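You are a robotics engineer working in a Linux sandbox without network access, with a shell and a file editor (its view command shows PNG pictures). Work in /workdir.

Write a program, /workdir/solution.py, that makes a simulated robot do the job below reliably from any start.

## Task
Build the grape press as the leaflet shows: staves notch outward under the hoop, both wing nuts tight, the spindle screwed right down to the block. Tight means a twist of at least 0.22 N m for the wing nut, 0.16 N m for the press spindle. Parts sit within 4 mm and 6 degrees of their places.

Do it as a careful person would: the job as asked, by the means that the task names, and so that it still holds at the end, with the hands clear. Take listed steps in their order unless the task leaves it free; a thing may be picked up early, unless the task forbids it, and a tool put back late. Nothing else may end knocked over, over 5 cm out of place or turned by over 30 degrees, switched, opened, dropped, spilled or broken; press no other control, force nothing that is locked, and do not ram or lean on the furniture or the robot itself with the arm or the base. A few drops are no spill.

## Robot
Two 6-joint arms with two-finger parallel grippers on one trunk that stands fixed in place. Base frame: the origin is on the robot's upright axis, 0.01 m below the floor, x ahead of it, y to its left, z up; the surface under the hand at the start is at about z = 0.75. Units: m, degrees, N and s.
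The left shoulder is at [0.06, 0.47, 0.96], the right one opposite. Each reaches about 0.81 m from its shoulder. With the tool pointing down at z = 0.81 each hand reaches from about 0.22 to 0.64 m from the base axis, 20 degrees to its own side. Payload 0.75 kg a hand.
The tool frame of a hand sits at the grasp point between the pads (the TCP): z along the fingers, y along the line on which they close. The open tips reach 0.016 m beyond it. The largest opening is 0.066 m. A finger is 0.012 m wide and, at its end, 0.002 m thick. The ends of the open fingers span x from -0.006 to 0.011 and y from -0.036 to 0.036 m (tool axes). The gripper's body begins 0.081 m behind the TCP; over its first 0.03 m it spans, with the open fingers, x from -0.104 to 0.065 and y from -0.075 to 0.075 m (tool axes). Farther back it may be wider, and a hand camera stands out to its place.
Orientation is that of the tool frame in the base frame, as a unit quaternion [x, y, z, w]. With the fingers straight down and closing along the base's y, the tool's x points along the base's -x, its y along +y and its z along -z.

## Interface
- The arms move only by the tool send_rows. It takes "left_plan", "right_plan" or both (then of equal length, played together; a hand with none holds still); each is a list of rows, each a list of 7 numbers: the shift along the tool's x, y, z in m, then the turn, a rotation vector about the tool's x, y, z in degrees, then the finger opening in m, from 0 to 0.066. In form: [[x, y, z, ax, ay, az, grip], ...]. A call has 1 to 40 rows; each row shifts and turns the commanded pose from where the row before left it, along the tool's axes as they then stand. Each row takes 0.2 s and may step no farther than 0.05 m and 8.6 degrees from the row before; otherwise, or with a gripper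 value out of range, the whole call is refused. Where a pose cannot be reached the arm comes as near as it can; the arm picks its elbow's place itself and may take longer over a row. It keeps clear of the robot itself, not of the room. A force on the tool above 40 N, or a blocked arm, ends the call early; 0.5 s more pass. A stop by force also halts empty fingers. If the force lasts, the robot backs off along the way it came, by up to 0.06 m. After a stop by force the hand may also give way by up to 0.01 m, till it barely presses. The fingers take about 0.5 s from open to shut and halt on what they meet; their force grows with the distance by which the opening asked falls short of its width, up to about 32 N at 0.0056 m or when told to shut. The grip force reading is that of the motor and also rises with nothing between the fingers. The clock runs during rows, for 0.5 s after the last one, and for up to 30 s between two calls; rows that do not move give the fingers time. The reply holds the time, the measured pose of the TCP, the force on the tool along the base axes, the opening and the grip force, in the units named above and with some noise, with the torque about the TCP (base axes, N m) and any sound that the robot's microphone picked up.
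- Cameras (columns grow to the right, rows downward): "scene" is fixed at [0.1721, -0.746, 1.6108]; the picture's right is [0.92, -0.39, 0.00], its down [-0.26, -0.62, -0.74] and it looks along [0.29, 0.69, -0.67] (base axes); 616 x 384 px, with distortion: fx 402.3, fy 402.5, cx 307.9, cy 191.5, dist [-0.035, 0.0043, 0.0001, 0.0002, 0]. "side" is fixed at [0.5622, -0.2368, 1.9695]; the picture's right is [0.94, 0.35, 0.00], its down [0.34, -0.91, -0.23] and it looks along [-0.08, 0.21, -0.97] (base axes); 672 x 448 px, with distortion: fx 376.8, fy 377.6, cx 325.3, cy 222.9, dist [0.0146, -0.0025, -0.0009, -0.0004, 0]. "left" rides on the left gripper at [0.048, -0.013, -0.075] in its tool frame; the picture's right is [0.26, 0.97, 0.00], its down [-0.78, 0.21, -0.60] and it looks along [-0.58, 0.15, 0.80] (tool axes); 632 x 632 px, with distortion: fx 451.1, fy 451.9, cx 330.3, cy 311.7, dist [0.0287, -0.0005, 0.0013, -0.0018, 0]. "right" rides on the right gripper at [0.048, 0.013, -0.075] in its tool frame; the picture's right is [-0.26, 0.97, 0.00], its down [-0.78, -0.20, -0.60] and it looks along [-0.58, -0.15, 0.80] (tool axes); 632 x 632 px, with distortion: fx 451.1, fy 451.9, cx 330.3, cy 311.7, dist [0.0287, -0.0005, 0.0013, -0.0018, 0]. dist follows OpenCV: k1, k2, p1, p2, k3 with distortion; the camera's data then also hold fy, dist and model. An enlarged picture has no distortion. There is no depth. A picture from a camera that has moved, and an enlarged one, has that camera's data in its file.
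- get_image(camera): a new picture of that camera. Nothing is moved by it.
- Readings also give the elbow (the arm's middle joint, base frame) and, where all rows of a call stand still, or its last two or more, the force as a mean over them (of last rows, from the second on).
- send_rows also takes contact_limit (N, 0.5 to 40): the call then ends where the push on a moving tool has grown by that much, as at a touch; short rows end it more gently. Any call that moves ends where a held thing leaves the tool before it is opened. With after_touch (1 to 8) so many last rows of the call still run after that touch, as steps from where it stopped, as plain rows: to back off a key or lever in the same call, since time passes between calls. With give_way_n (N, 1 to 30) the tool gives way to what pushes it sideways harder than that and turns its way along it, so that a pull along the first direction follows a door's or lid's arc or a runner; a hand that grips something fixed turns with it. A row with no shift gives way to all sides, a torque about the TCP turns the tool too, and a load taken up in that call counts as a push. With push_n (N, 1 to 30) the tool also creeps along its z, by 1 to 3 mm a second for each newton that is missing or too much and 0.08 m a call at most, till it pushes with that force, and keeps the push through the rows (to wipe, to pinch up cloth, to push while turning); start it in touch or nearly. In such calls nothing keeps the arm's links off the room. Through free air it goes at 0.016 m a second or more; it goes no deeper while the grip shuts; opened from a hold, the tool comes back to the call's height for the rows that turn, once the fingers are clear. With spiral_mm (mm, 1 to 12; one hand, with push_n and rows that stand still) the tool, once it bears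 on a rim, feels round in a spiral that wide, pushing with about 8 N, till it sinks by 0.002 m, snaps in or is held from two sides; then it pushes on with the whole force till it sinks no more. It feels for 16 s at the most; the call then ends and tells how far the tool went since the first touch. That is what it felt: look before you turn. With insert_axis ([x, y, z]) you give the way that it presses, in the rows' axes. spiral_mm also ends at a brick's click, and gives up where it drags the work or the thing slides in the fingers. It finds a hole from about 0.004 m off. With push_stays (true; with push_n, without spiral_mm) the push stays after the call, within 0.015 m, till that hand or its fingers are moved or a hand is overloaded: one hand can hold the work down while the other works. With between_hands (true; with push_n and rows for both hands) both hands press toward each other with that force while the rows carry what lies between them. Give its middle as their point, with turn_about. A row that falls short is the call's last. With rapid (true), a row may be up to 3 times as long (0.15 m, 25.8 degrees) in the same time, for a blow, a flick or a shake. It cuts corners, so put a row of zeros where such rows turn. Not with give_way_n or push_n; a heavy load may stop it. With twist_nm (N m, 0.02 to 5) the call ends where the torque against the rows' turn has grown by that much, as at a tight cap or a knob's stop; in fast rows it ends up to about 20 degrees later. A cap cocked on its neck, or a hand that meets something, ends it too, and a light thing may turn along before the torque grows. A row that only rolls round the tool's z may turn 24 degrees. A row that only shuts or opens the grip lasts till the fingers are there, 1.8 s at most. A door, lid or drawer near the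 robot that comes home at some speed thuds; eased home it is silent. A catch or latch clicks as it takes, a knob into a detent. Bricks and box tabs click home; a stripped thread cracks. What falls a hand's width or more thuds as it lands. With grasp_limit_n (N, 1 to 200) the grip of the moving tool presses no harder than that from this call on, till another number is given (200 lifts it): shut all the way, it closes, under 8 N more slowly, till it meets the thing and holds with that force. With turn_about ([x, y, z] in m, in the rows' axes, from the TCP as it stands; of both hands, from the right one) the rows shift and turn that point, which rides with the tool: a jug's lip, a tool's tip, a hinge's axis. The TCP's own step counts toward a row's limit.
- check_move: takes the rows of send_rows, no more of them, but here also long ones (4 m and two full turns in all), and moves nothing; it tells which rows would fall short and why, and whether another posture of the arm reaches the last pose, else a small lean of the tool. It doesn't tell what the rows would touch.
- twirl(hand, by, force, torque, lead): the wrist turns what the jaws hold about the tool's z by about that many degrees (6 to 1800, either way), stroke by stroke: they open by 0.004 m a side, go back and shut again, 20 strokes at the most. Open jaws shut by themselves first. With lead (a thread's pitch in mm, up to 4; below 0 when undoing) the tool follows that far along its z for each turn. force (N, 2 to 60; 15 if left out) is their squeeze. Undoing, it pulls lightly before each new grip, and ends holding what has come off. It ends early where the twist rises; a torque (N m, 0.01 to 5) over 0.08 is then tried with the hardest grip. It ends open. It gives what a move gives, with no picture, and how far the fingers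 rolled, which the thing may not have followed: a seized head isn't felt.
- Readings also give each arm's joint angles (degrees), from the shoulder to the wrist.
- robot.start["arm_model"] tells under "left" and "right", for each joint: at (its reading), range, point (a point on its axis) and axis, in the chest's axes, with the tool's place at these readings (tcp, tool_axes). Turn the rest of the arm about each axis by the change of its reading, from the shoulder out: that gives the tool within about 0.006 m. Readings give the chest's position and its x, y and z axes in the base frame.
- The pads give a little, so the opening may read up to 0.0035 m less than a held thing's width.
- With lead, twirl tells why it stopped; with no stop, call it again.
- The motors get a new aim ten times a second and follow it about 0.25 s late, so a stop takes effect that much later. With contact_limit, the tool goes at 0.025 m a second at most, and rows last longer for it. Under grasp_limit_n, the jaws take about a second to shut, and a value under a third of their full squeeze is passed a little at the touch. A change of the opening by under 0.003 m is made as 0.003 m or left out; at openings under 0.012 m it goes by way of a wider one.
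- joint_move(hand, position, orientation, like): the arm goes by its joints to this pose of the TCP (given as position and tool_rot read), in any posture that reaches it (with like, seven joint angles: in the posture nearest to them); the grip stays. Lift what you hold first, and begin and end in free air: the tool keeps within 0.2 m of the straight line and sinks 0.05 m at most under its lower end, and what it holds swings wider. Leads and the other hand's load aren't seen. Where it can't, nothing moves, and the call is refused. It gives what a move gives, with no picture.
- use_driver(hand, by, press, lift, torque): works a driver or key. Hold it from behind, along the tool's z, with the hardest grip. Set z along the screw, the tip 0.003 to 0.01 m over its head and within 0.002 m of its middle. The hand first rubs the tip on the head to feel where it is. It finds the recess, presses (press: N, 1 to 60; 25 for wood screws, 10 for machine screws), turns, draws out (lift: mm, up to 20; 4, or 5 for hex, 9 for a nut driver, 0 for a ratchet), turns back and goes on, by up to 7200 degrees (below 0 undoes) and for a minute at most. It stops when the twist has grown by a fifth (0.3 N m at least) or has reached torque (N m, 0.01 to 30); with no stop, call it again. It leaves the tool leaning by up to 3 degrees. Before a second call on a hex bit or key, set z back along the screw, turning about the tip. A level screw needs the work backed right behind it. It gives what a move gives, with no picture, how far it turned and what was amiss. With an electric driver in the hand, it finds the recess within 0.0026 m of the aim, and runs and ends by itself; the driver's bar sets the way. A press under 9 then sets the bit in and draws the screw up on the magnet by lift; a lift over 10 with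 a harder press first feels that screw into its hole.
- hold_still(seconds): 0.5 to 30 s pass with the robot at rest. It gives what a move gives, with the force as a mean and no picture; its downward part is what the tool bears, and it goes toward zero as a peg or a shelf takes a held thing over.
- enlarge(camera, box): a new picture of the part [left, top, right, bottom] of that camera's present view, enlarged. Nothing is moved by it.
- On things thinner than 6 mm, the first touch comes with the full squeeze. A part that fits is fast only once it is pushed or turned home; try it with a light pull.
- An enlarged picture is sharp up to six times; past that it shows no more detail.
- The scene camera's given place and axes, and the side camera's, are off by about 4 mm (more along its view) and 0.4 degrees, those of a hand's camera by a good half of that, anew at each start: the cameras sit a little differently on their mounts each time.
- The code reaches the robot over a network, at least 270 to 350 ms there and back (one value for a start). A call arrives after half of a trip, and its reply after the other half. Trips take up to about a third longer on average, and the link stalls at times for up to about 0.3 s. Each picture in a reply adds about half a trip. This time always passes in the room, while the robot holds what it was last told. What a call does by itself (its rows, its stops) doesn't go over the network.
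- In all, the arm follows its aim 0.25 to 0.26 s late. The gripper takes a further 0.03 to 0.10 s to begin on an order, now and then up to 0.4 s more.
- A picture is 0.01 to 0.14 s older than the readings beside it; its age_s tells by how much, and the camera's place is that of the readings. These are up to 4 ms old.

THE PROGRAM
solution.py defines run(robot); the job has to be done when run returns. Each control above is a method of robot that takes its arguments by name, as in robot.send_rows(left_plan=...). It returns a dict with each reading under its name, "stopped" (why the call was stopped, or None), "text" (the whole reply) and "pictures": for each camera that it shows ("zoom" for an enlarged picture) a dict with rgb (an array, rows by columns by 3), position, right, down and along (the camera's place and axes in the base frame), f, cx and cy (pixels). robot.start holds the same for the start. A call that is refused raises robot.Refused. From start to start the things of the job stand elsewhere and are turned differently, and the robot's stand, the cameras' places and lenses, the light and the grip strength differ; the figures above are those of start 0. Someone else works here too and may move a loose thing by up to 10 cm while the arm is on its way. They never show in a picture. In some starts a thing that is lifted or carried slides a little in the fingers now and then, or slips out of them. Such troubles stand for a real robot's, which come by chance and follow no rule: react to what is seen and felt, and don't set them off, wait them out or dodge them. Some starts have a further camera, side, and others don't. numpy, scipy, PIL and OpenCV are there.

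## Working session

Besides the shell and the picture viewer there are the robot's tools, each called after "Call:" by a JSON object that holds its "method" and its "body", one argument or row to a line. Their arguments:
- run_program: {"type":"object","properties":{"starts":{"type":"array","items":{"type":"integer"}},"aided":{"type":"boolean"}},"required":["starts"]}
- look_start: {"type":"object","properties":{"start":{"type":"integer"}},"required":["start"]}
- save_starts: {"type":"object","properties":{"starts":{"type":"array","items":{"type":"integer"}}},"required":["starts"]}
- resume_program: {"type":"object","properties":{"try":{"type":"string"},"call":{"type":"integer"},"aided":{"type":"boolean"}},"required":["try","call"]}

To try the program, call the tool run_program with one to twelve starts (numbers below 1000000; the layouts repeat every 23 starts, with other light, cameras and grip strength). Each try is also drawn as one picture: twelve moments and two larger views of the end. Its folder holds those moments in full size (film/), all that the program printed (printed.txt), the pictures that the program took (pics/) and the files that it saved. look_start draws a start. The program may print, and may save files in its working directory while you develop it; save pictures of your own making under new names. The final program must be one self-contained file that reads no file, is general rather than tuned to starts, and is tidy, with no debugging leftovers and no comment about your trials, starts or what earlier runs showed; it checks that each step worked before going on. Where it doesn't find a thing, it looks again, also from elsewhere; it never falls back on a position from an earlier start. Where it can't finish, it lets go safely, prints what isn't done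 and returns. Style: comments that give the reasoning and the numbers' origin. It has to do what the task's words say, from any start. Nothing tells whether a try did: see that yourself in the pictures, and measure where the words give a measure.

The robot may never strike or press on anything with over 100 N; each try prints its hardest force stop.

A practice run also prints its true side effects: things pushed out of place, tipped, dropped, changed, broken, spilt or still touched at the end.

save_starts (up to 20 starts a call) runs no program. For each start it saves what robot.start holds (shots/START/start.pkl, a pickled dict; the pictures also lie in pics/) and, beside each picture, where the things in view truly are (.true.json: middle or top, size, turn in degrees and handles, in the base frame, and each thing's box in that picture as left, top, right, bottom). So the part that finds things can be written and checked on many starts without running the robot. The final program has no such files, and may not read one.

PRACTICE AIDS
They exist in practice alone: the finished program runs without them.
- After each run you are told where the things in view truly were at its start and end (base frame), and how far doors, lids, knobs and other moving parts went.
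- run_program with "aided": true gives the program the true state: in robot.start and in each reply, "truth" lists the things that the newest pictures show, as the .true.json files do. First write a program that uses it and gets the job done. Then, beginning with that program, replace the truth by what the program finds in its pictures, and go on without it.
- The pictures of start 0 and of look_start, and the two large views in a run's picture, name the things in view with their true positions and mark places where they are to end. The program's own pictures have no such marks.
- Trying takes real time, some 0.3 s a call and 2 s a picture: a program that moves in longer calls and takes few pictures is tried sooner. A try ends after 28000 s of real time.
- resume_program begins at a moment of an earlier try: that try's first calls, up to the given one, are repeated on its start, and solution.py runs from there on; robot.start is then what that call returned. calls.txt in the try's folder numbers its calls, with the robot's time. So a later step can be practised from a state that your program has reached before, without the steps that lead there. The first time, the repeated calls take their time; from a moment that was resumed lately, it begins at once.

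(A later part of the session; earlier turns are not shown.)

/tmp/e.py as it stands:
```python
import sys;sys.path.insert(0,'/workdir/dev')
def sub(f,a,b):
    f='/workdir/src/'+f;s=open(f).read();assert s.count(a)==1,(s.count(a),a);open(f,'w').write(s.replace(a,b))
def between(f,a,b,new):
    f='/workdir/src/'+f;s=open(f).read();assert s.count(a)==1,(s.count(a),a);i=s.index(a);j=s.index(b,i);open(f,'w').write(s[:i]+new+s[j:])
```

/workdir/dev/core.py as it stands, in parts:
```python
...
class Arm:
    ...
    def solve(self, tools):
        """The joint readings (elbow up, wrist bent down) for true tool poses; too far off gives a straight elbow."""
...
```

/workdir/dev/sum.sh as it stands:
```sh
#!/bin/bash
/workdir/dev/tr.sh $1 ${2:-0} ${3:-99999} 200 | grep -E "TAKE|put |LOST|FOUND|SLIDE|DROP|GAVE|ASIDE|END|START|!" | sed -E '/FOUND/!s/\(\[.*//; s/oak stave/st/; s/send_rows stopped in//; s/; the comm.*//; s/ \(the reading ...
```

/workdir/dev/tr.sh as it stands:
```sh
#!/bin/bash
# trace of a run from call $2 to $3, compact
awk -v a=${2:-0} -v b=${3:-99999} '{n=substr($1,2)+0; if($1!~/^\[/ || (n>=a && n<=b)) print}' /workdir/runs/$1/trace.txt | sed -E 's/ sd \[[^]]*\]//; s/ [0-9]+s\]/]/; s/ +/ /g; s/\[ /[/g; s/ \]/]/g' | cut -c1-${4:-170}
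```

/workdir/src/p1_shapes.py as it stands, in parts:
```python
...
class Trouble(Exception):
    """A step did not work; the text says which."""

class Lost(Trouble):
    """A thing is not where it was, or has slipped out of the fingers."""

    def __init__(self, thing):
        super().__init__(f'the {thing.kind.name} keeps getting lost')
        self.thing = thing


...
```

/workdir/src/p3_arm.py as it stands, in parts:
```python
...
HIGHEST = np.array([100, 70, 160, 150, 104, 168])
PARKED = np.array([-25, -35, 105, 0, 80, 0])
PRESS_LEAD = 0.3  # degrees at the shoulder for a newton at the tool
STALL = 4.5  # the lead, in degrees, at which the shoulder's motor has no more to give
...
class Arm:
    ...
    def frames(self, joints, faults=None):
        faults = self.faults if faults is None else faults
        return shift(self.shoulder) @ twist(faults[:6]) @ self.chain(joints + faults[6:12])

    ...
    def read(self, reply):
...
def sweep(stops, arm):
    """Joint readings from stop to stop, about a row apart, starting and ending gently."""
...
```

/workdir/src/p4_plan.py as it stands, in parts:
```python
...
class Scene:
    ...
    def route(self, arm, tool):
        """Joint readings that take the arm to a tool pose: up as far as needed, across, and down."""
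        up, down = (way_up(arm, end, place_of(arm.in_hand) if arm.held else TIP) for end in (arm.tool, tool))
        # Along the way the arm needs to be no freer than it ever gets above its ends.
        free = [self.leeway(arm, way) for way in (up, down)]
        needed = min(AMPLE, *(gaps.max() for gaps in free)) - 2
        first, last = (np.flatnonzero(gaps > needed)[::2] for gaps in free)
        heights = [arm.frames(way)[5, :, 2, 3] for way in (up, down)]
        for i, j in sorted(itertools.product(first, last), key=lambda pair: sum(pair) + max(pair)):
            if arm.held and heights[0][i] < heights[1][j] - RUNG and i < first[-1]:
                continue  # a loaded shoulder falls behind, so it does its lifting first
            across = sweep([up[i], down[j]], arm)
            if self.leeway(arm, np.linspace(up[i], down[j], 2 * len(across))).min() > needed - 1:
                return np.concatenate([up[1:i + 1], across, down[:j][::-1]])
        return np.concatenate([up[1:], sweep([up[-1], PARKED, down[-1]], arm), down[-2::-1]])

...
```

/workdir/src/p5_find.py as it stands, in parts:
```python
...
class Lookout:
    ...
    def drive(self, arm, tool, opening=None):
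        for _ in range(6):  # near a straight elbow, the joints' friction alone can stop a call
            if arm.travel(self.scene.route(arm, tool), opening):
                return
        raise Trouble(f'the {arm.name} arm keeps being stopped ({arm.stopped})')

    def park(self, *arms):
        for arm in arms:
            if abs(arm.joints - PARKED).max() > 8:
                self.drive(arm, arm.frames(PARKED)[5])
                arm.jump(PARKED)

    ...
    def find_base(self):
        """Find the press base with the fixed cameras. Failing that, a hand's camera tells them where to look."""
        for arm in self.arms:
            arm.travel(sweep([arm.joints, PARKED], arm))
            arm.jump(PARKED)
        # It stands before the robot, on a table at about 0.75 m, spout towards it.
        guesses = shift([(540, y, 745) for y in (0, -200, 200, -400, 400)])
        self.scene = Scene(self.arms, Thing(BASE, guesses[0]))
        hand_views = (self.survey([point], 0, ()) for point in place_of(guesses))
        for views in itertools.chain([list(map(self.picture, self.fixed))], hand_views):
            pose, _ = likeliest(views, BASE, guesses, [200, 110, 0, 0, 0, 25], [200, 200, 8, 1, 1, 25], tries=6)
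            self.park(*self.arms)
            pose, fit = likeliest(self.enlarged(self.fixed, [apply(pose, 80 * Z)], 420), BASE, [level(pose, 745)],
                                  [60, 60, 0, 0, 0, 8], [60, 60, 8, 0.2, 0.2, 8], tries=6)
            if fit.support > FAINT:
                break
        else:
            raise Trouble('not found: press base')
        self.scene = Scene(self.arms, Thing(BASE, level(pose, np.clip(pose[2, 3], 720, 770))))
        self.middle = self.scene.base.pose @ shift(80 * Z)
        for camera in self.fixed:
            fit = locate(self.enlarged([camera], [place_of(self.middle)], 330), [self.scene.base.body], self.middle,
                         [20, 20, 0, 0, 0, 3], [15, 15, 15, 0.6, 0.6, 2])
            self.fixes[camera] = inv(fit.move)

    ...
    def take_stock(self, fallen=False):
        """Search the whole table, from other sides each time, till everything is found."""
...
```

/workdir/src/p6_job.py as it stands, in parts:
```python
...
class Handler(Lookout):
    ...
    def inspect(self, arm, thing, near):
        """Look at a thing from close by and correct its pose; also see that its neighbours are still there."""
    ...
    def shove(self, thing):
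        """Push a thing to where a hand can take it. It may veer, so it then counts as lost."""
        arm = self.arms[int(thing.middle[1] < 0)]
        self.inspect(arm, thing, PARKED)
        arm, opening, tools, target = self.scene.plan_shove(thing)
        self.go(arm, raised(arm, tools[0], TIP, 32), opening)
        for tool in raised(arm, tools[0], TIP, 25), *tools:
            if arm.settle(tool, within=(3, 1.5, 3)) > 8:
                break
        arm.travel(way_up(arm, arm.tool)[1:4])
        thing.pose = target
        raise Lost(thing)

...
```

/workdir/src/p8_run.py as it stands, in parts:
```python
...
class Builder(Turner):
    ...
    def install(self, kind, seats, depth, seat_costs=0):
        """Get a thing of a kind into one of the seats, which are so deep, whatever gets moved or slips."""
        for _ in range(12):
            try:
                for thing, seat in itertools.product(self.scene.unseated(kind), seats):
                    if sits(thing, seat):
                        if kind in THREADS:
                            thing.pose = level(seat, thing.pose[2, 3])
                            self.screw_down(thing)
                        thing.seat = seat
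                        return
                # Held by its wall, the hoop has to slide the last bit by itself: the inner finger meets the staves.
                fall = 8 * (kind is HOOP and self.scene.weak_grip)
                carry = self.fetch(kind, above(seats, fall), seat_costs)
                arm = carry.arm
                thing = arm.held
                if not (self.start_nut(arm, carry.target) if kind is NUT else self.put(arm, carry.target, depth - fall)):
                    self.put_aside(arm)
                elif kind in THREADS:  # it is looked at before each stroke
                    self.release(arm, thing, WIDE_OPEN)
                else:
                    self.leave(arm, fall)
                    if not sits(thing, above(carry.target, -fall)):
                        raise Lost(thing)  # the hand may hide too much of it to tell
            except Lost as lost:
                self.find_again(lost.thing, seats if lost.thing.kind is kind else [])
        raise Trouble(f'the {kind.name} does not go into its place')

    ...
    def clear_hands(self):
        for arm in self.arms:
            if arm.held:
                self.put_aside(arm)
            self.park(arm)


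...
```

View /tmp/m.png

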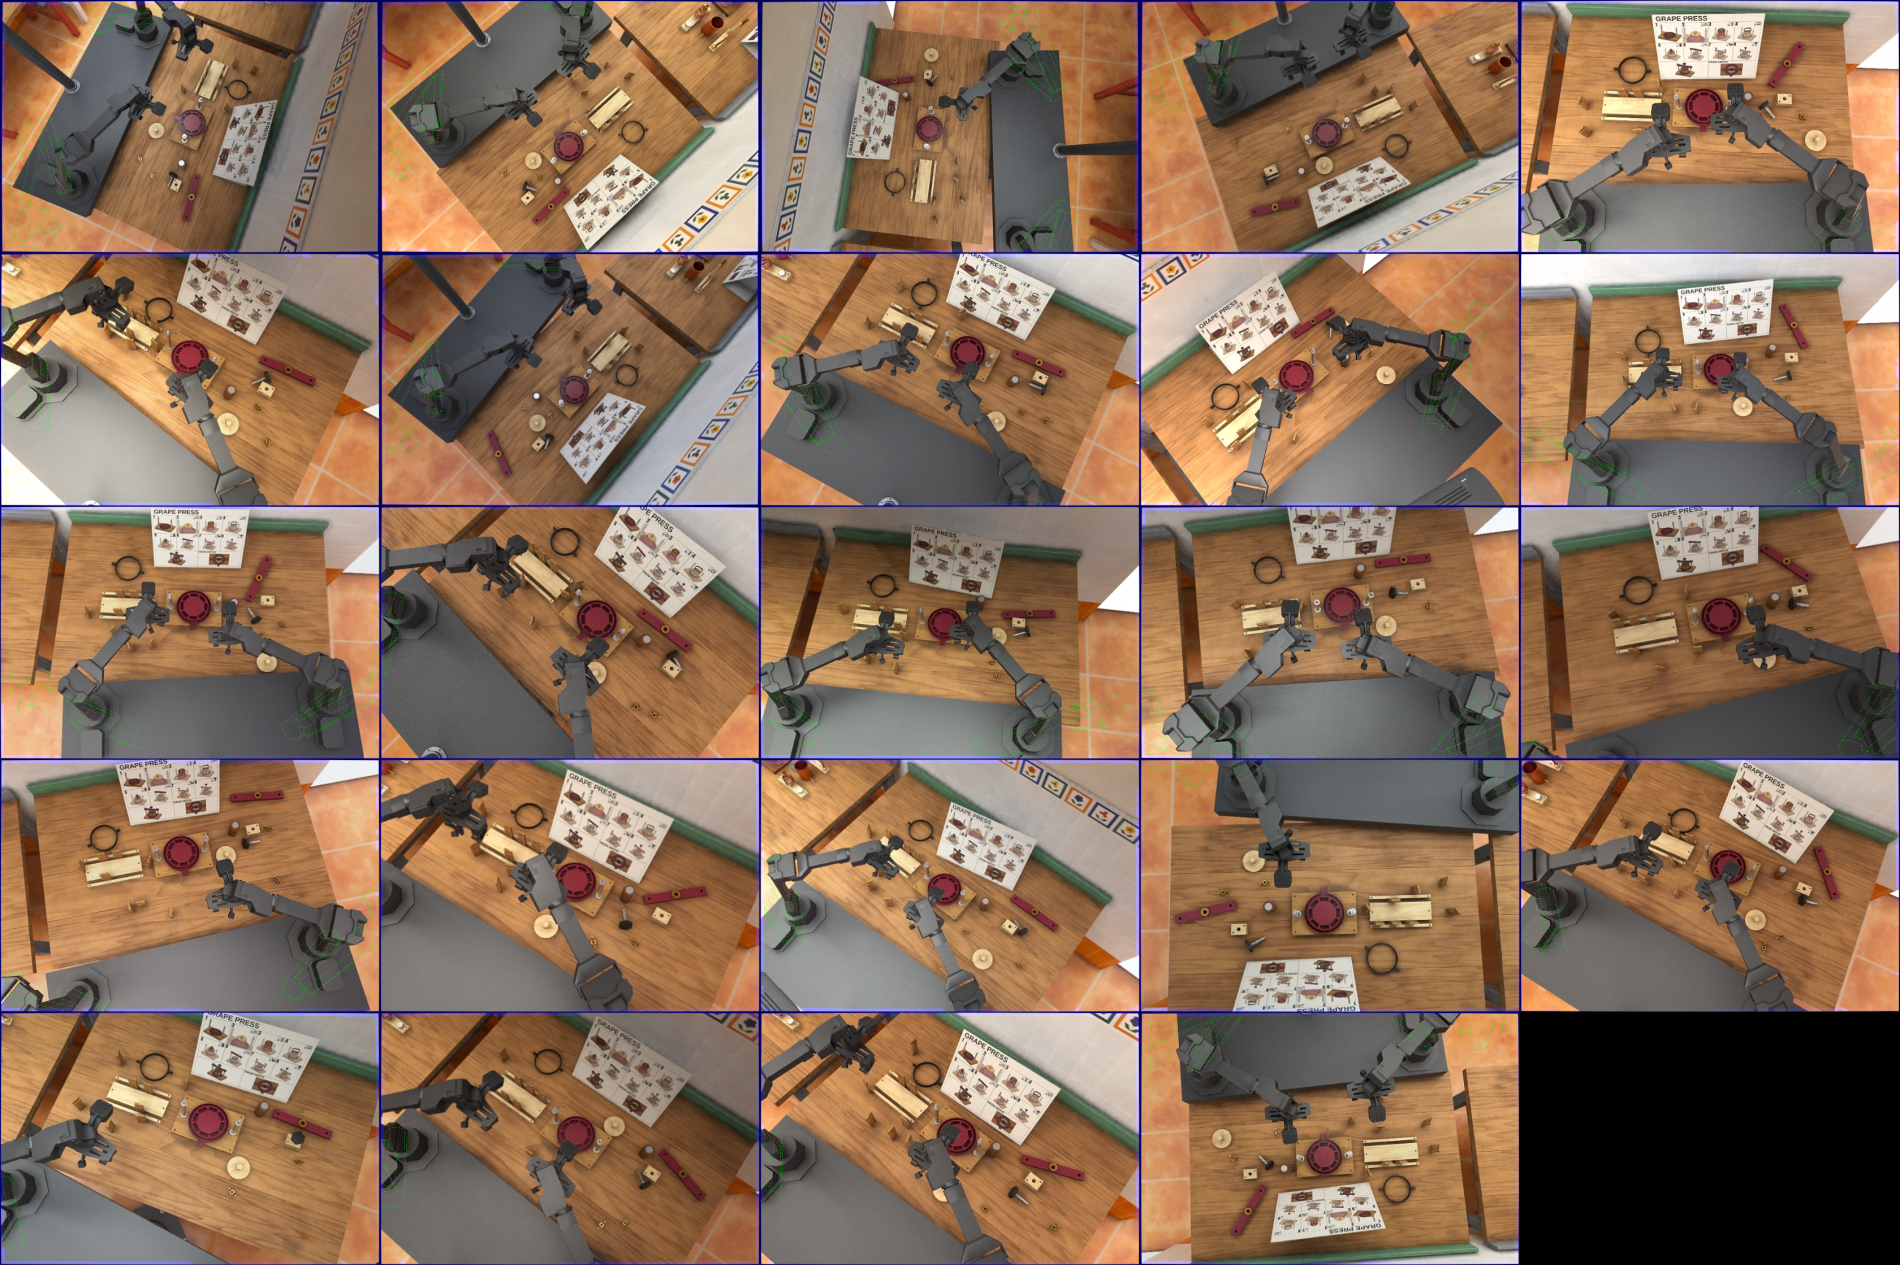

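```bash
cd /workdir && cat > /tmp/ed.py <<'E'
exec(open('/tmp/e.py').read())
sub('p3_arm.py',"PARKED = np.array([-25, -35, 105, 0, 80, 0])\n","ALOFT = np.array([-25, -35, 105, 0, 80, 0])  # high above all that is on the table\nPARKED = np.array([-65, -55, 135, 0, 70, 0])  # folded out of the fixed cameras' view of it\n")
sub('p4_plan.py',"sweep([up[-1], PARKED, down[-1]], arm)","sweep([up[-1], ALOFT, down[-1]], arm)")
sub('p5_find.py',"self.drive(arm, arm.frames(PARKED)[5])","self.drive(arm, arm.frames(ALOFT)[5])")
sub('p5_find.py',"sweep([arm.joints, PARKED], arm)","sweep([arm.joints, ALOFT], arm)")
sub('p6_job.py',"self.inspect(arm, thing, PARKED)","self.inspect(arm, thing, ALOFT)")
E
python3 /tmp/ed.py && python3 dev/build.py; cat dev/b.sh; sed -n 1,200p dev/x1.py | cut -c1-200
```

```text
#!/bin/bash
# dev build; args are python lines appended
cd /workdir; python3 dev/build.py tools x1 && for l in "$@"; do echo "$l" >> solution.py; done
QUIET|={'vanished','likeliest','recognise','find_leaflet','<genexpr>','<listcomp>','calibrate','find_base'}
def tr(name,p):
    c=[t for t in STATE['truth'] if t['name']==name]
    if c:
        t=min(c,key=lambda t:norm(np.array(t['centre'])*1000-p));return t['centre'],t['yaw'],t['tilt'],t['foot_top_z']
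    return ''
def wrapm(cls,name,before=None,after=None):
    f=getattr(cls,name)
    def g(s,*a,**k):
        n=STATE['n']
        if before: before(s,*a,**k)
        r=f(s,*a,**k)
        if after: after(r,STATE['n']-n,s,*a,**k)
        return r
    setattr(cls,name,g)
def rel(job,pose):
    p=inv(job.scene.base.pose)@pose;return np.r_[place_of(p),lean(p),heading(p[:3,0])]
wrapm(Arm,'settle',after=lambda r,n,s,tool,point=TIP,*a,**k:say('   settle',round(r,1),n,-s.error(tool,point),'q',s.joints))
wrapm(Arm,'grip',after=lambda r,n,s,o,**k:say('   grip',round(o,1),'gap',round(s.gap,1)))
wrapm(Handler,'lower',after=lambda r,n,s,arm,pose,b:say('   lower',untwist(inv(pose)@arm.tool@arm.in_hand)))
_misfit=misfit
def misfit(*a):
    r=_misfit(*a);sys._getframe(1).f_code.co_name!='sits' and say('   misfit',r);return r
wrapm(Handler,'take',before=lambda s,th,c:say('TAKE',th.kind.name,c.arm.name,c.width,'swivel',round(heading((c.start@inv(th.pose))[:3,0])),apply(c.grasp,TIP),'tilt',round(180-float(lean(th.pose@c.gras
wrapm(Handler,'put',before=lambda s,arm,seat,d:say('PUT',arm.held.kind.name,rel(s,seat),'gap',round(arm.gap,1)),after=lambda r,n,s,*a:say('put',r,n))
wrapm(Handler,'leave',before=lambda s,arm,*a:STATE.update(th=arm.held),after=lambda r,n,s,*a,**k:say('LEFT',rel(s,STATE['th'].pose)))
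wrapm(Handler,'inspect',after=lambda r,n,s,arm,th,near:say('inspected',th.kind.name,rel(s,th.pose)))
wrapm(Scene,'way_in',after=lambda r,n,s,arm:len(r) and say('SLIDE',len(r),arm.burden(arm.joints,arm.held.kind.kg),arm.burden(r[-1],arm.held.kind.kg)))
def _stock(r,n,s,lost=None,*a,**k):
    say('STOCK',n,f'cpu {time.process_time():.0f}')
    for t in s.scene.things[1:] if not lost else s.scene.things[-1:]: say('  FOUND' if lost else '     ',t.kind.name,rel(s,t.pose),tr(t.kind.name,t.middle) if lost else '')
def _far(s,fallen=False):
    if fallen and HASTY: raise Trouble('dev: not found nearby')
wrapm(Lookout,'take_stock',before=_far,after=_stock)
wrapm(Lookout,'find_again',before=lambda s,lost,seats:(say('LOST',lost.kind.name,rel(s,lost.pose),[l.split()[-1] for l in traceback.format_exc().split('\n') if ', in ' in l and ', in g' not in l][1:])
wrapm(Turner,'check_thread',after=lambda r,n,s,arm,th:say('  thread',rel(s,th.pose),'lag',round(r)))
wrapm(Turner,'swing',after=lambda r,n,s,arm,th,angle,**k:say('  swing',arm.name,angle,*[a for a in k if k[a]],r,'gap',round(arm.gap,1),'tq',arm.torque))
wrapm(Turner,'best_stroke',after=lambda r,n,*a:say('  stroke',r[0].name,np.array(r[1]),r[2]))
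wrapm(Turner,'start_nut',after=lambda r,n,*a:say('START NUT',r,n))
import fcntl,ctypes,resource
_search=Lookout.search
def search(s,*a):
    with open(f'/tmp/lock{os.getpid()%2}','w') as f:
        fcntl.flock(f,fcntl.LOCK_EX);r=_search(s,*a)
        for v in a[0]: v.edges,v.maps,v.telling=None,{},v.free
        ctypes.CDLL('libc.so.6').malloc_trim(0);say('searched',r,'MB',resource.getrusage(0).ru_maxrss//1024);return r
Lookout.search=search
wrapm(Handler,'put_aside',before=lambda s,a:say('ASIDE',a.held.kind.name))
_install=Builder.install
def install(s,kind,goals,*a,**k):
    if kind is not STAVE and any(t.kind is kind and t.seat is not None and norm(place_of(t.seat)-place_of(goals[0]))<20 for t in s.scene.things): return
    r=_install(s,kind,goals,*a,**k);save(s,kind.name)
    if STOP==kind.name: raise Trouble('dev stop')
    return r
Builder.install=install
_look=Builder.look_around
def look_around(s):
    if RESUME: restore(s,f'/workdir/runs/{RESUME}.pkl');STATE['n']+=1
    else: _look(s);save(s,'found')
Builder.look_around=look_around
_run=run
@guarded
def run(robot):
    global RESUME
    if robot.start['clock']>1:
        import glob
        for f in sorted(glob.glob('/workdir/runs/*/ck_*.pkl')):
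            c=os.path.dirname(f)+'/calls.txt'
            if os.path.exists(c) and f"\n{f.split('_')[-1][:-4]} {robot.start['clock']:.1f} s" in open(c).read(): RESUME=f[14:-4]
        print('resume',RESUME,robot.start['clock']);assert RESUME
        robot.start=dict(robot.start,pictures=pickle.load(open(f'/workdir/runs/{RESUME.split("/")[0]}/first.pkl','rb')),**{k:v for k,v in robot.hold_still(seconds=.5).items() if k!='pictures'})
    pickle.dump(dict(robot.start['pictures']),open('first.pkl','wb'))
    _run(robot)
RESUME=STOP=None;HASTY=True
_likeliest=likeliest
def likeliest(v,kind,*a,**k):
    r=_likeliest(v,kind,*a,**k);say('likeliest',kind.name,len(v),place_of(r[0]),round(r[1].support,2));return r
wrapm(Lookout,'calibrate',after=lambda r,n,s,arm:say('CALIB',arm.name,len(arm.sightings),arm.calibrate(),arm.faults))

# practice drops: the fingers open for a moment at a random row of a carry
DROP={};SKIP=False;RNG=np.random.default_rng(os.getpid())
def _plan_drop(s,th,c):
    k=th.kind.name.split()[-1];STATE['drop']=None
    if RNG.random()<DROP.get(k,0) and STATE.get('dropped',0)<(1 if th.kind is STAVE else DROPS): STATE['drop']=4 if RNG.random()<DROP.get('low',.3) else int(RNG.integers(8,DROP.get('rows',60)));STATE[
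wrapm(Handler,'take',before=_plan_drop)
wrapm(Handler,'lower',before=lambda *a:STATE.update(drop=None))
def _send_rows(s,**k):
    f=Rec.__getattr__(s,'send_rows');a=STATE.get('arm');key=a and a.name+'_plan'
    if STATE.get('drop') is not None and a.held and key in k:
        n=STATE['drop'];STATE['drop']-=len(k[key])
        if STATE['drop']<=0:
            STATE.update(drop=None,dropped=STATE['dropped']+1);say('DROP');rows=[list(r) for r in k[key][:min(n+2,35)]]+[[0]*7 for _ in range(5)]
            for r in rows[max(n-1,0):-3]: r[6]=min(a.gap/1000+.008,.066)
            r=f(**{key:rows});r['stopped']='dev drop';return r
    return f(**k)
Rec.send_rows=_send_rows
_install2=Builder.install
def install2(s,kind,goals,*a,**kw):
    STATE['dropped']=0
    try: _install2(s,kind,goals,*a,**kw)
    except Trouble as e:
        if not SKIP or kind is BEAM or 'dev stop' in str(e): raise
        say('GAVE UP',e);print('gave up',STATE['n'],e);save(s,'gave up');s.clear_hands()
        if not s.scene.missing(kind): s.scene.unseated(kind)[-1].seat=goals[np.argmin(a[1])] if kind is STAVE else np.eye(4)
        elif kind is STAVE: s.scene.things.append(Thing(STAVE,shift([0,0,0]),goals[np.argmin(a[1])]))
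        for k in STOCK: STOCK[k]-=s.scene.missing(k)
Builder.install=install2
def pack(v): return dict(call=v.call,pose=v.pose.copy(),free=cv2.imencode('.png',v.free)[1])
wrapm(View,'__init__',after=lambda r,n,s,p:setattr(s,'call',STATE['n']))
def _dump(s,views,points):
    if len(s.scene.things)>2: pickle.dump(dict(views=[pack(v) for v in views],points=points,things=[(t.kind.name,t.pose,t.seat) for t in s.scene.things]),open(f"sv_{STATE['n']}.pkl",'wb'))
wrapm(Lookout,'search',before=lambda s,v,c,f:_dump(s,v,c))
wrapm(Lookout,'find_askew',before=lambda s,k,p,v:_dump(s,v,[place_of(p[-1])]))
wrapm(Scene,'plan_shove',after=lambda r,n,s,th:say('SHOVE',th.kind.name,r[0].name,r[1],apply(inv(s.base.pose)@r[2][[0,-1]],TIP).round().tolist()))
NOSCREW=False;DROPS=1
_screw=Turner.screw_down
Turner.screw_down=lambda s,th:None if NOSCREW else _screw(s,th)
_survey=Lookout.survey
def survey(s,points,aside,cameras):
    if aside==-160 and any(t.seat is not None for t in s.scene.things) and SKIP: raise Trouble('dev: not found on the table')
    return _survey(s,points,aside,cameras)
Lookout.survey=survey
NOSIDE=0
def _noside(r,n,s,robot):
    if RNG.random()<NOSIDE: s.fixed=['scene'];say('NOSIDE');print('no side camera')
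wrapm(Lookout,'__init__',after=_noside)
_stand=Builder.stand_staves
Builder.stand_staves=lambda s:_stand(s) if s.scene.unseated(STAVE) else None
```

```bash
cd /workdir && cat > /tmp/ed.py <<'E'
exec(open('/tmp/e.py').read())
sub('p1_shapes.py','''class Lost(Trouble):''','''class Blocked(Trouble):
    """An arm does not get through where the way should be free."""


class Lost(Trouble):''')
sub('p5_find.py','''        raise Trouble(f'the {arm.name} arm keeps being stopped ({arm.stopped})')''','''        arm.balks.append(arm.solve(tool))
        raise Blocked(f'the {arm.name} arm keeps being stopped ({arm.stopped})')''')
sub('p8_run.py','''        raise Trouble(f'the {kind.name} does not go into its place')''','''            except Blocked:
                self.clear_hands()
                self.take_stock(fallen=True)
        raise Trouble(f'the {kind.name} does not go into its place')''')
E
python3 /tmp/ed.py && python3 dev/build.py && timeout 550 dev/py plantest.py psHbBnS 1 76 77 78 79 | cut -c1-250; dev/b.sh HASTY=False SKIP=True NOSIDE=.3
```

```text
76 [535.   8.] 107s plR24 stL34=7 stL34=3 stL8=6[E47] stL14>38 stR34=1 stL34>41 stL34=0[E49] stL8=2 stL8=5 stL8=4[e46] hoL8 blR46 beR32 nuR19 sw115 turn125 nuR19>38 nuL19 sw110 turn126 spR53 turn85
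77 [515. -91.] 59s plR24 stR8=6 stL14=5 stR34=4 stL34=3 stL8>38 stR34=1 stL34=2 stL14>38 stR8=0 stL34>35 stR8=7 hoL4>32 hoR8 blR46 beR32 nuR19 sw125 turn180 nuR19 sw75 turn92 spR53 turn130
78 [507.  -9.] 34s plR24 stL34=0[E49] stR34=6 stL34=7 stL8=1[E44] stL34=3 stL8=2 stL8=5 stL8=4 hoL8 blR46 beR32 nuR19 sw120 turn129 nuR19>35 nuL19 sw115 turn127 spR53 turn100
79 [505.  34.] 35s plR24 stL34=3 stL8=2 stL34=0 stL34=7 stL8=1 stL14=6 stL8=5 stL34=4 hoL4>38 hoL8 blR46 beR32 nuR19 sw120 turn127 nuR19>35 nuL19 sw125 turn137 spR53 turn110
```

Call:
{"method": "run_program", "body": {
  "starts": [76,77,78,79,80,81,82],
  "aided": true
}}

```text
start 76: the simulator could not run this start; take another

start 77: the simulator could not run this start; take another

start 78: the simulator could not run this start; take another

start 79: the simulator could not run this start; take another

start 80: the simulator could not run this start; take another

start 81: the simulator could not run this start; take another

start 82: the simulator could not run this start; take another
```

```bash
cd /workdir; df -h . /tmp | cat; free -m; du -sh runs shots; ls runs | tail -9; ps aux --sort=-rss | head -5 | cut -c1-150
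```

```text
Filesystem      Size  Used Avail Use% Mounted on
/dev/vda        252G   23G   59G  28% /
/dev/vda        252G   23G   59G  28% /
               total        used        free      shared  buff/cache   available
Mem:            3984         423        3211          13         642        3561
Swap:              0           0           0
20G	runs
684M	shots
061_start67
061_start68
062_start69
062_start70
062_start71
062_start72
062_start73
062_start74
062_start75
USER       PID %CPU %MEM    VSZ   RSS TTY      STAT START   TIME COMMAND
root         1  0.5  0.3  70092 16092 ?        S<Ll Jan03   7:32 /process_api --firecracker-init --addr 0.0.0.0:2024 --max-ws-buffer-size 32768 --bloc
agent     3940  0.0  0.1   7112  4236 ?        R    21:31   0:00 ps aux --sort=-rss
agent      449  0.0  0.0   6448  3960 ?        Ss   Jan03   0:01 bash /dev/fd/3
```

Call:
{"method": "run_program", "body": {
  "starts": [76,77,78,79,80,81,82],
  "aided": true
}}

```text
start 76: the program ran to its end; ended at 2682 s after 1263 calls; force stops 0; side effects: none; picture: runs/064_start76/film.png
truly, at the start (base frame, m): oak stave middle [0.451, 0.487, 0.785], turned 104.0 degrees; oak stave middle [0.49, 0.352, 0.785], turned 179.0 degrees; oak stave middle [0.49, 0.287, 0.785], turned 179.0 degrees; oak stave middle [0.489, 0.234, 0.785], turned -179.0 degrees; oak stave middle [0.686, 0.447, 0.785], turned 121.0 degrees; oak stave middle [0.58, 0.351, 0.785], turned 179.0 degrees; oak stave middle [0.58, 0.286, 0.785], turned 179.0 degrees; oak stave middle [0.687, 0.114, 0.785], turned -120.0 degrees; iron hoop middle [0.714, 0.331, 0.744], turned 103.0 degrees; pressing plate middle [0.314, -0.241, 0.758], turned -77.0 degrees; pressing block middle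 [0.507, -0.231, 0.78], turned 133.0 degrees; press beam middle [0.647, -0.303, 0.748], turned -86.0 degrees; wing nut middle [0.403, -0.327, 0.749], turned -109.0 degrees; wing nut middle [0.418, -0.442, 0.749], turned -54.0 degrees; press spindle middle [0.54, -0.342, 0.754], turned 134.0 degrees
truly, at the end (base frame, m): oak stave middle [0.586, 0.008, 0.821], turned -1.0 degrees; oak stave middle [0.571, 0.048, 0.821], turned 45.0 degrees; oak stave middle [0.531, -0.046, 0.821], turned -92.0 degrees; oak stave middle [0.478, 0.009, 0.821], turned 179.0 degrees; oak stave middle [0.57, -0.03, 0.821], turned -47.0 degrees; oak stave middle [0.493, -0.029, 0.821], turned -135.0 degrees; oak stave middle [0.493, 0.048, 0.821], turned 135.0 degrees; oak stave middle [0.532, 0.064, 0.821], turned 90.0 degrees; iron hoop middle [0.533, 0.009, 0.862], turned 90.0 degrees; pressing plate middle [0.531, 0.008, 0.812], turned 174.0 degrees; pressing block middle [0.531, 0.009, 0.846], turned -152.0 degrees; press beam middle [0.533, 0.01, 0.913], turned -91.0 degrees; wing nut middle [0.53, -0.096, 0.93], turned -104.0 degrees; wing nut middle [0.533, 0.114, 0.93], turned 171.0 degrees; press spindle middle [0.533, 0.01, 0.93], turned -100.0 degrees
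lost pressing plate 137
The press is built.

start 77: the program ran to its end; ended at 2589 s after 1192 calls; force stops 0; side effects: none; picture: runs/064_start77/film.png
truly, at the start (base frame, m): oak stave middle [0.429, 0.303, 0.782], turned -175.0 degrees; oak stave middle [0.458, 0.253, 0.782], turned -179.0 degrees; oak stave middle [0.293, 0.098, 0.782], turned 29.0 degrees; oak stave middle [0.411, 0.098, 0.782], turned -119.0 degrees; oak stave middle [0.596, 0.341, 0.782], turned -177.0 degrees; oak stave middle [0.548, 0.255, 0.782], turned -179.0 degrees; oak stave middle [0.549, 0.19, 0.782], turned -179.0 degrees; oak stave middle [0.627, 0.102, 0.782], turned -71.0 degrees; iron hoop middle [0.659, 0.215, 0.741], turned 1.0 degrees; pressing plate middle [0.251, -0.416, 0.755], turned 116.0 degrees; pressing block middle [0.426, -0.313, 0.777], turned -88.0 degrees; press beam middle [0.69, -0.339, 0.745], turned -95.0 degrees; wing nut middle [0.379, -0.435, 0.746], turned 113.0 degrees; wing nut middle [0.442, -0.486, 0.746], turned 31.0 degrees; press spindle middle [0.597, -0.374, 0.751], turned 89.0 degrees; copper coil middle [0.434, 0.961, 0.795], turned -89.0 degrees
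truly, at the end (base frame, m): oak stave middle [0.455, -0.089, 0.818], turned -179.0 degrees; oak stave middle [0.564, -0.088, 0.818], turned 0.0 degrees; oak stave middle [0.548, -0.049, 0.818], turned 47.0 degrees; oak stave middle [0.471, -0.127, 0.818], turned -134.0 degrees; oak stave middle [0.509, -0.033, 0.818], turned 91.0 degrees; oak stave middle [0.55, -0.126, 0.818], turned -42.0 degrees; oak stave middle [0.47, -0.049, 0.818], turned 136.0 degrees; oak stave middle [0.511, -0.142, 0.818], turned -88.0 degrees; iron hoop middle [0.51, -0.087, 0.859], turned -89.0 degrees; pressing plate middle [0.512, -0.088, 0.809], turned 16.0 degrees; pressing block middle [0.512, -0.087, 0.843], turned -48.0 degrees; press beam middle [0.51, -0.087, 0.91], turned -89.0 degrees; wing nut middle [0.512, -0.193, 0.927], turned -136.0 degrees; wing nut middle [0.508, 0.017, 0.927], turned 53.0 degrees; press spindle middle [0.51, -0.087, 0.927], turned -179.0 degrees
The press is built.

start 78: the program ran to its end; ended at 2702 s after 1154 calls; force stops 11, the hardest at 40 N; side effects: none; picture: runs/064_start78/film.png
truly, at the start (base frame, m): oak stave middle [0.45, 0.428, 0.789], turned -70.0 degrees; oak stave middle [0.45, 0.325, 0.789], turned -176.0 degrees; oak stave middle [0.323, 0.195, 0.789], turned 117.0 degrees; oak stave middle [0.327, 0.09, 0.789], turned -102.0 degrees; oak stave middle [0.575, 0.451, 0.789], turned -11.0 degrees; oak stave middle [0.54, 0.331, 0.789], turned -176.0 degrees; oak stave middle [0.544, 0.266, 0.789], turned -176.0 degrees; oak stave middle [0.548, 0.201, 0.789], turned -176.0 degrees; iron hoop middle [0.667, 0.342, 0.748], turned 96.0 degrees; pressing plate middle [0.349, -0.121,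 0.762], turned -97.0 degrees; pressing block middle [0.618, -0.254, 0.784], turned 16.0 degrees; press beam middle [0.766, -0.377, 0.752], turned 24.0 degrees; wing nut middle [0.446, -0.207, 0.753], turned -132.0 degrees; wing nut middle [0.397, -0.326, 0.753], turned -60.0 degrees; press spindle middle [0.493, -0.31, 0.759], turned 174.0 degrees
truly, at the end (base frame, m): oak stave middle [0.557, -0.051, 0.825], turned -43.0 degrees; oak stave middle [0.513, 0.041, 0.825], turned 94.0 degrees; oak stave middle [0.552, 0.027, 0.825], turned 48.0 degrees; oak stave middle [0.519, -0.069, 0.825], turned -86.0 degrees; oak stave middle [0.48, -0.056, 0.825], turned -131.0 degrees; oak stave middle [0.461, -0.018, 0.825], turned -177.0 degrees; oak stave middle [0.476, 0.021, 0.825], turned 139.0 degrees; oak stave middle [0.571, -0.011, 0.825], turned 3.0 degrees; iron hoop middle [0.517, -0.015, 0.866], turned 94.0 degrees; pressing plate middle [0.517, -0.013, 0.816], turned -9.0 degrees; pressing block middle [0.517, -0.013, 0.85], turned 20.0 degrees; press beam middle [0.517, -0.013, 0.917], turned 94.0 degrees; wing nut middle [0.523, -0.119, 0.934], turned -77.0 degrees; wing nut middle [0.51, 0.091, 0.934], turned 162.0 degrees; press spindle middle [0.517, -0.013, 0.934], turned -36.0 degrees
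no side camera
lost oak stave 150
lost wing nut 803
The press is built.

start 79: the program ran to its end; ended at 2742 s after 1216 calls; force stops 0; side effects: none; picture: runs/064_start79/film.png
truly, at the start (base frame, m): oak stave middle [0.334, 0.328, 0.797], turned -74.0 degrees; oak stave middle [0.495, 0.38, 0.797], turned 174.0 degrees; oak stave middle [0.408, 0.4, 0.797], turned -131.0 degrees; oak stave middle [0.34, 0.232, 0.797], turned -130.0 degrees; oak stave middle [0.505, 0.527, 0.797], turned 97.0 degrees; oak stave middle [0.585, 0.371, 0.797], turned 174.0 degrees; oak stave middle [0.578, 0.307, 0.797], turned 174.0 degrees; oak stave middle [0.469, 0.187, 0.797], turned 59.0 degrees; iron hoop middle [0.732, 0.341, 0.757], turned -20.0 degrees; pressing plate middle [0.238, -0.28, 0.77], turned -28.0 degrees; pressing block middle [0.507, -0.147, 0.792], turned -17.0 degrees; press beam middle [0.644, -0.286, 0.761], turned 151.0 degrees; wing nut middle [0.368, -0.264, 0.761], turned -60.0 degrees; wing nut middle [0.41, -0.372, 0.761], turned 50.0 degrees; press spindle middle [0.462, -0.237, 0.767], turned 23.0 degrees
truly, at the end (base frame, m): oak stave middle [0.668, 0.084, 0.757], turned 85.0 degrees; oak stave middle [0.512, 0.09, 0.833], turned 85.0 degrees; oak stave middle [0.561, 0.029, 0.833], turned -7.0 degrees; oak stave middle [0.541, -0.008, 0.833], turned -49.0 degrees; oak stave middle [0.471, 0.077, 0.833], turned 129.0 degrees; oak stave middle [0.501, -0.02, 0.833], turned -95.0 degrees; oak stave middle [0.463, 0.0, 0.833], turned -141.0 degrees; oak stave middle [0.549, 0.07, 0.833], turned 41.0 degrees; iron hoop middle [0.506, 0.034, 0.874], turned -95.0 degrees; pressing plate middle [0.507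, 0.037, 0.824], turned -159.0 degrees; pressing block middle [0.507, 0.036, 0.858], turned -74.0 degrees; press beam middle [0.506, 0.036, 0.926], turned -96.0 degrees; wing nut middle [0.496, -0.069, 0.942], turned 79.0 degrees; wing nut middle [0.517, 0.14, 0.942], turned -15.0 degrees; press spindle middle [0.506, 0.036, 0.942], turned -147.0 degrees
lost pressing plate 141
lost oak stave 369
gave up 496 no hand can get at the oak stave
lost press beam 600
The press is built.

start 80: the program ran to its end; ended at 1726 s after 959 calls; force stops 24, the hardest at 40 N; side effects: none; picture: runs/064_start80/film.png
truly, at the start (base frame, m): oak stave middle [0.37, 0.316, 0.792], turned -103.0 degrees; oak stave middle [0.459, 0.293, 0.792], turned 122.0 degrees; oak stave middle [0.373, 0.132, 0.792], turned -55.0 degrees; oak stave middle [0.545, 0.125, 0.792], turned 19.0 degrees; oak stave middle [0.585, 0.376, 0.792], turned -177.0 degrees; oak stave middle [0.589, 0.311, 0.792], turned -177.0 degrees; oak stave middle [0.593, 0.247, 0.792], turned -177.0 degrees; oak stave middle [0.612, 0.118, 0.792], turned -118.0 degrees; iron hoop middle [0.721, 0.313, 0.751], turned -8.0 degrees; pressing plate middle [0.411, -0.178, 0.765], turned -59.0 degrees; pressing block middle [0.635, -0.223, 0.787], turned -50.0 degrees; press beam middle [0.74, -0.252, 0.755], turned -83.0 degrees; wing nut middle [0.433, -0.38, 0.756], turned 152.0 degrees; wing nut middle [0.462, -0.45, 0.756], turned -63.0 degrees; press spindle middle [0.676, -0.371, 0.761], turned -56.0 degrees
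truly, at the end (base frame, m): oak stave middle [0.6, 0.008, 0.828], turned 48.0 degrees; oak stave middle [0.619, -0.03, 0.828], turned 4.0 degrees; oak stave middle [0.56, 0.022, 0.828], turned 93.0 degrees; oak stave middle [0.605, -0.07, 0.828], turned -43.0 degrees; oak stave middle [0.527, -0.074, 0.828], turned -132.0 degrees; oak stave middle [0.51, -0.036, 0.828], turned -177.0 degrees; oak stave middle [0.523, 0.004, 0.828], turned 138.0 degrees; oak stave middle [0.567, -0.088, 0.828], turned -87.0 degrees; iron hoop middle [0.565, -0.033, 0.868], turned -87.0 degrees; pressing plate middle [0.564, -0.032, 0.819], turned -151.0 degrees; pressing block middle [0.563, -0.031, 0.853], turned -74.0 degrees; press beam middle [0.697, -0.254, 0.755], turned -81.0 degrees; wing nut middle [0.433, -0.38, 0.756], turned 152.0 degrees; wing nut middle [0.462, -0.45, 0.756], turned -63.0 degrees; press spindle middle [0.668, -0.362, 0.762], turned -84.0 degrees; leaflet middle [0.879, -0.02, 0.877], turned -86.0 degrees
no side camera
lost pressing plate 91
lost oak stave 586
lost press beam 913
Stopped: the right arm keeps being stopped (stopped in row 3 (right hand): the force on the tool passed its limit at 40 N (the readings are from after the stop); the commanded pose is now the measured one). Not done: the beam, the wing nuts, the spindle.
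The hands are not clear: the press beam keeps getting lost.

start 81: the program ran to its end; ended at 2866 s after 1291 calls; force stops 1, the hardest at 40 N; side effects: none; picture: runs/064_start81/film.png
truly, at the start (base frame, m): oak stave middle [0.329, 0.242, 0.792], turned 89.0 degrees; oak stave middle [0.43, 0.295, 0.792], turned -110.0 degrees; oak stave middle [0.294, 0.102, 0.792], turned -93.0 degrees; oak stave middle [0.49, 0.125, 0.792], turned 179.0 degrees; oak stave middle [0.555, 0.4, 0.792], turned -156.0 degrees; oak stave middle [0.582, 0.253, 0.792], turned 179.0 degrees; oak stave middle [0.581, 0.188, 0.792], turned 179.0 degrees; oak stave middle [0.448, 0.091, 0.792], turned 159.0 degrees; iron hoop middle [0.719, 0.242, 0.752], turned -9.0 degrees; pressing plate middle [0.505, -0.338, 0.765], turned 81.0 degrees; pressing block middle [0.655, -0.247, 0.787], turned 63.0 degrees; press beam middle [0.636, -0.487, 0.756], turned -83.0 degrees; wing nut middle [0.377, -0.321, 0.756], turned 99.0 degrees; wing nut middle [0.317, -0.35, 0.756], turned -6.0 degrees; press spindle middle [0.53, -0.448, 0.762], turned 106.0 degrees
truly, at the end (base frame, m): oak stave middle [0.493, -0.049, 0.829], turned 134.0 degrees; oak stave middle [0.569, -0.128, 0.829], turned -46.0 degrees; oak stave middle [0.491, -0.126, 0.829], turned -136.0 degrees; oak stave middle [0.57, -0.05, 0.829], turned 44.0 degrees; oak stave middle [0.532, -0.033, 0.829], turned 89.0 degrees; oak stave middle [0.586, -0.089, 0.829], turned -1.0 degrees; oak stave middle [0.476, -0.087, 0.829], turned 179.0 degrees; oak stave middle [0.53, -0.143, 0.829], turned -91.0 degrees; iron hoop middle [0.532, -0.088, 0.869], turned 89.0 degrees; pressing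 plate middle [0.533, -0.089, 0.82], turned 124.0 degrees; pressing block middle [0.533, -0.089, 0.853], turned 66.0 degrees; press beam middle [0.532, -0.088, 0.921], turned -91.0 degrees; wing nut middle [0.529, -0.194, 0.937], turned -97.0 degrees; wing nut middle [0.533, 0.016, 0.937], turned -135.0 degrees; press spindle middle [0.532, -0.088, 0.938], turned -169.0 degrees
The press is built.

start 82: the program ran to its end; ended at 3141 s after 1419 calls; force stops 0; side effects: none; picture: runs/064_start82/film.png
truly, at the start (base frame, m): oak stave middle [0.362, 0.342, 0.792], turned 118.0 degrees; oak stave middle [0.474, 0.273, 0.792], turned -176.0 degrees; oak stave middle [0.406, 0.256, 0.792], turned 153.0 degrees; oak stave middle [0.484, 0.143, 0.792], turned -176.0 degrees; oak stave middle [0.578, 0.39, 0.792], turned 28.0 degrees; oak stave middle [0.564, 0.279, 0.792], turned -176.0 degrees; oak stave middle [0.569, 0.214, 0.792], turned -176.0 degrees; oak stave middle [0.549, 0.106, 0.792], turned 70.0 degrees; iron hoop middle [0.737, 0.252, 0.752], turned -29.0 degrees; pressing plate middle [0.45, -0.253, 0.765], turned -27.0 degrees; pressing block middle [0.693, -0.152, 0.787], turned 154.0 degrees; press beam middle [0.742, -0.356, 0.756], turned -86.0 degrees; wing nut middle [0.333, -0.274, 0.756], turned -108.0 degrees; wing nut middle [0.524, -0.448, 0.756], turned -1.0 degrees; press spindle middle [0.591, -0.324, 0.762], turned -91.0 degrees; copper coil middle [0.413, 0.977, 0.806], turned -86.0 degrees
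truly, at the end (base frame, m): oak stave middle [0.549, -0.121, 0.828], turned -86.0 degrees; oak stave middle [0.509, -0.108, 0.828], turned -131.0 degrees; oak stave middle [0.581, -0.024, 0.828], turned 49.0 degrees; oak stave middle [0.504, -0.031, 0.828], turned 139.0 degrees; oak stave middle [0.586, -0.102, 0.828], turned -41.0 degrees; oak stave middle [0.541, -0.011, 0.828], turned 94.0 degrees; oak stave middle [0.49, -0.07, 0.828], turned -176.0 degrees; oak stave middle [0.599, -0.061, 0.828], turned 4.0 degrees; iron hoop middle [0.546, -0.066, 0.869], turned -86.0 degrees; pressing plate middle [0.546, -0.065, 0.819], turned 10.0 degrees; pressing block middle [0.546, -0.065, 0.853], turned 121.0 degrees; press beam middle [0.545, -0.065, 0.921], turned -86.0 degrees; wing nut middle [0.552, -0.17, 0.937], turned -137.0 degrees; wing nut middle [0.537, 0.039, 0.937], turned 153.0 degrees; press spindle middle [0.545, -0.065, 0.937], turned -175.0 degrees
lost iron hoop 637
lost iron hoop 675
The press is built.
```

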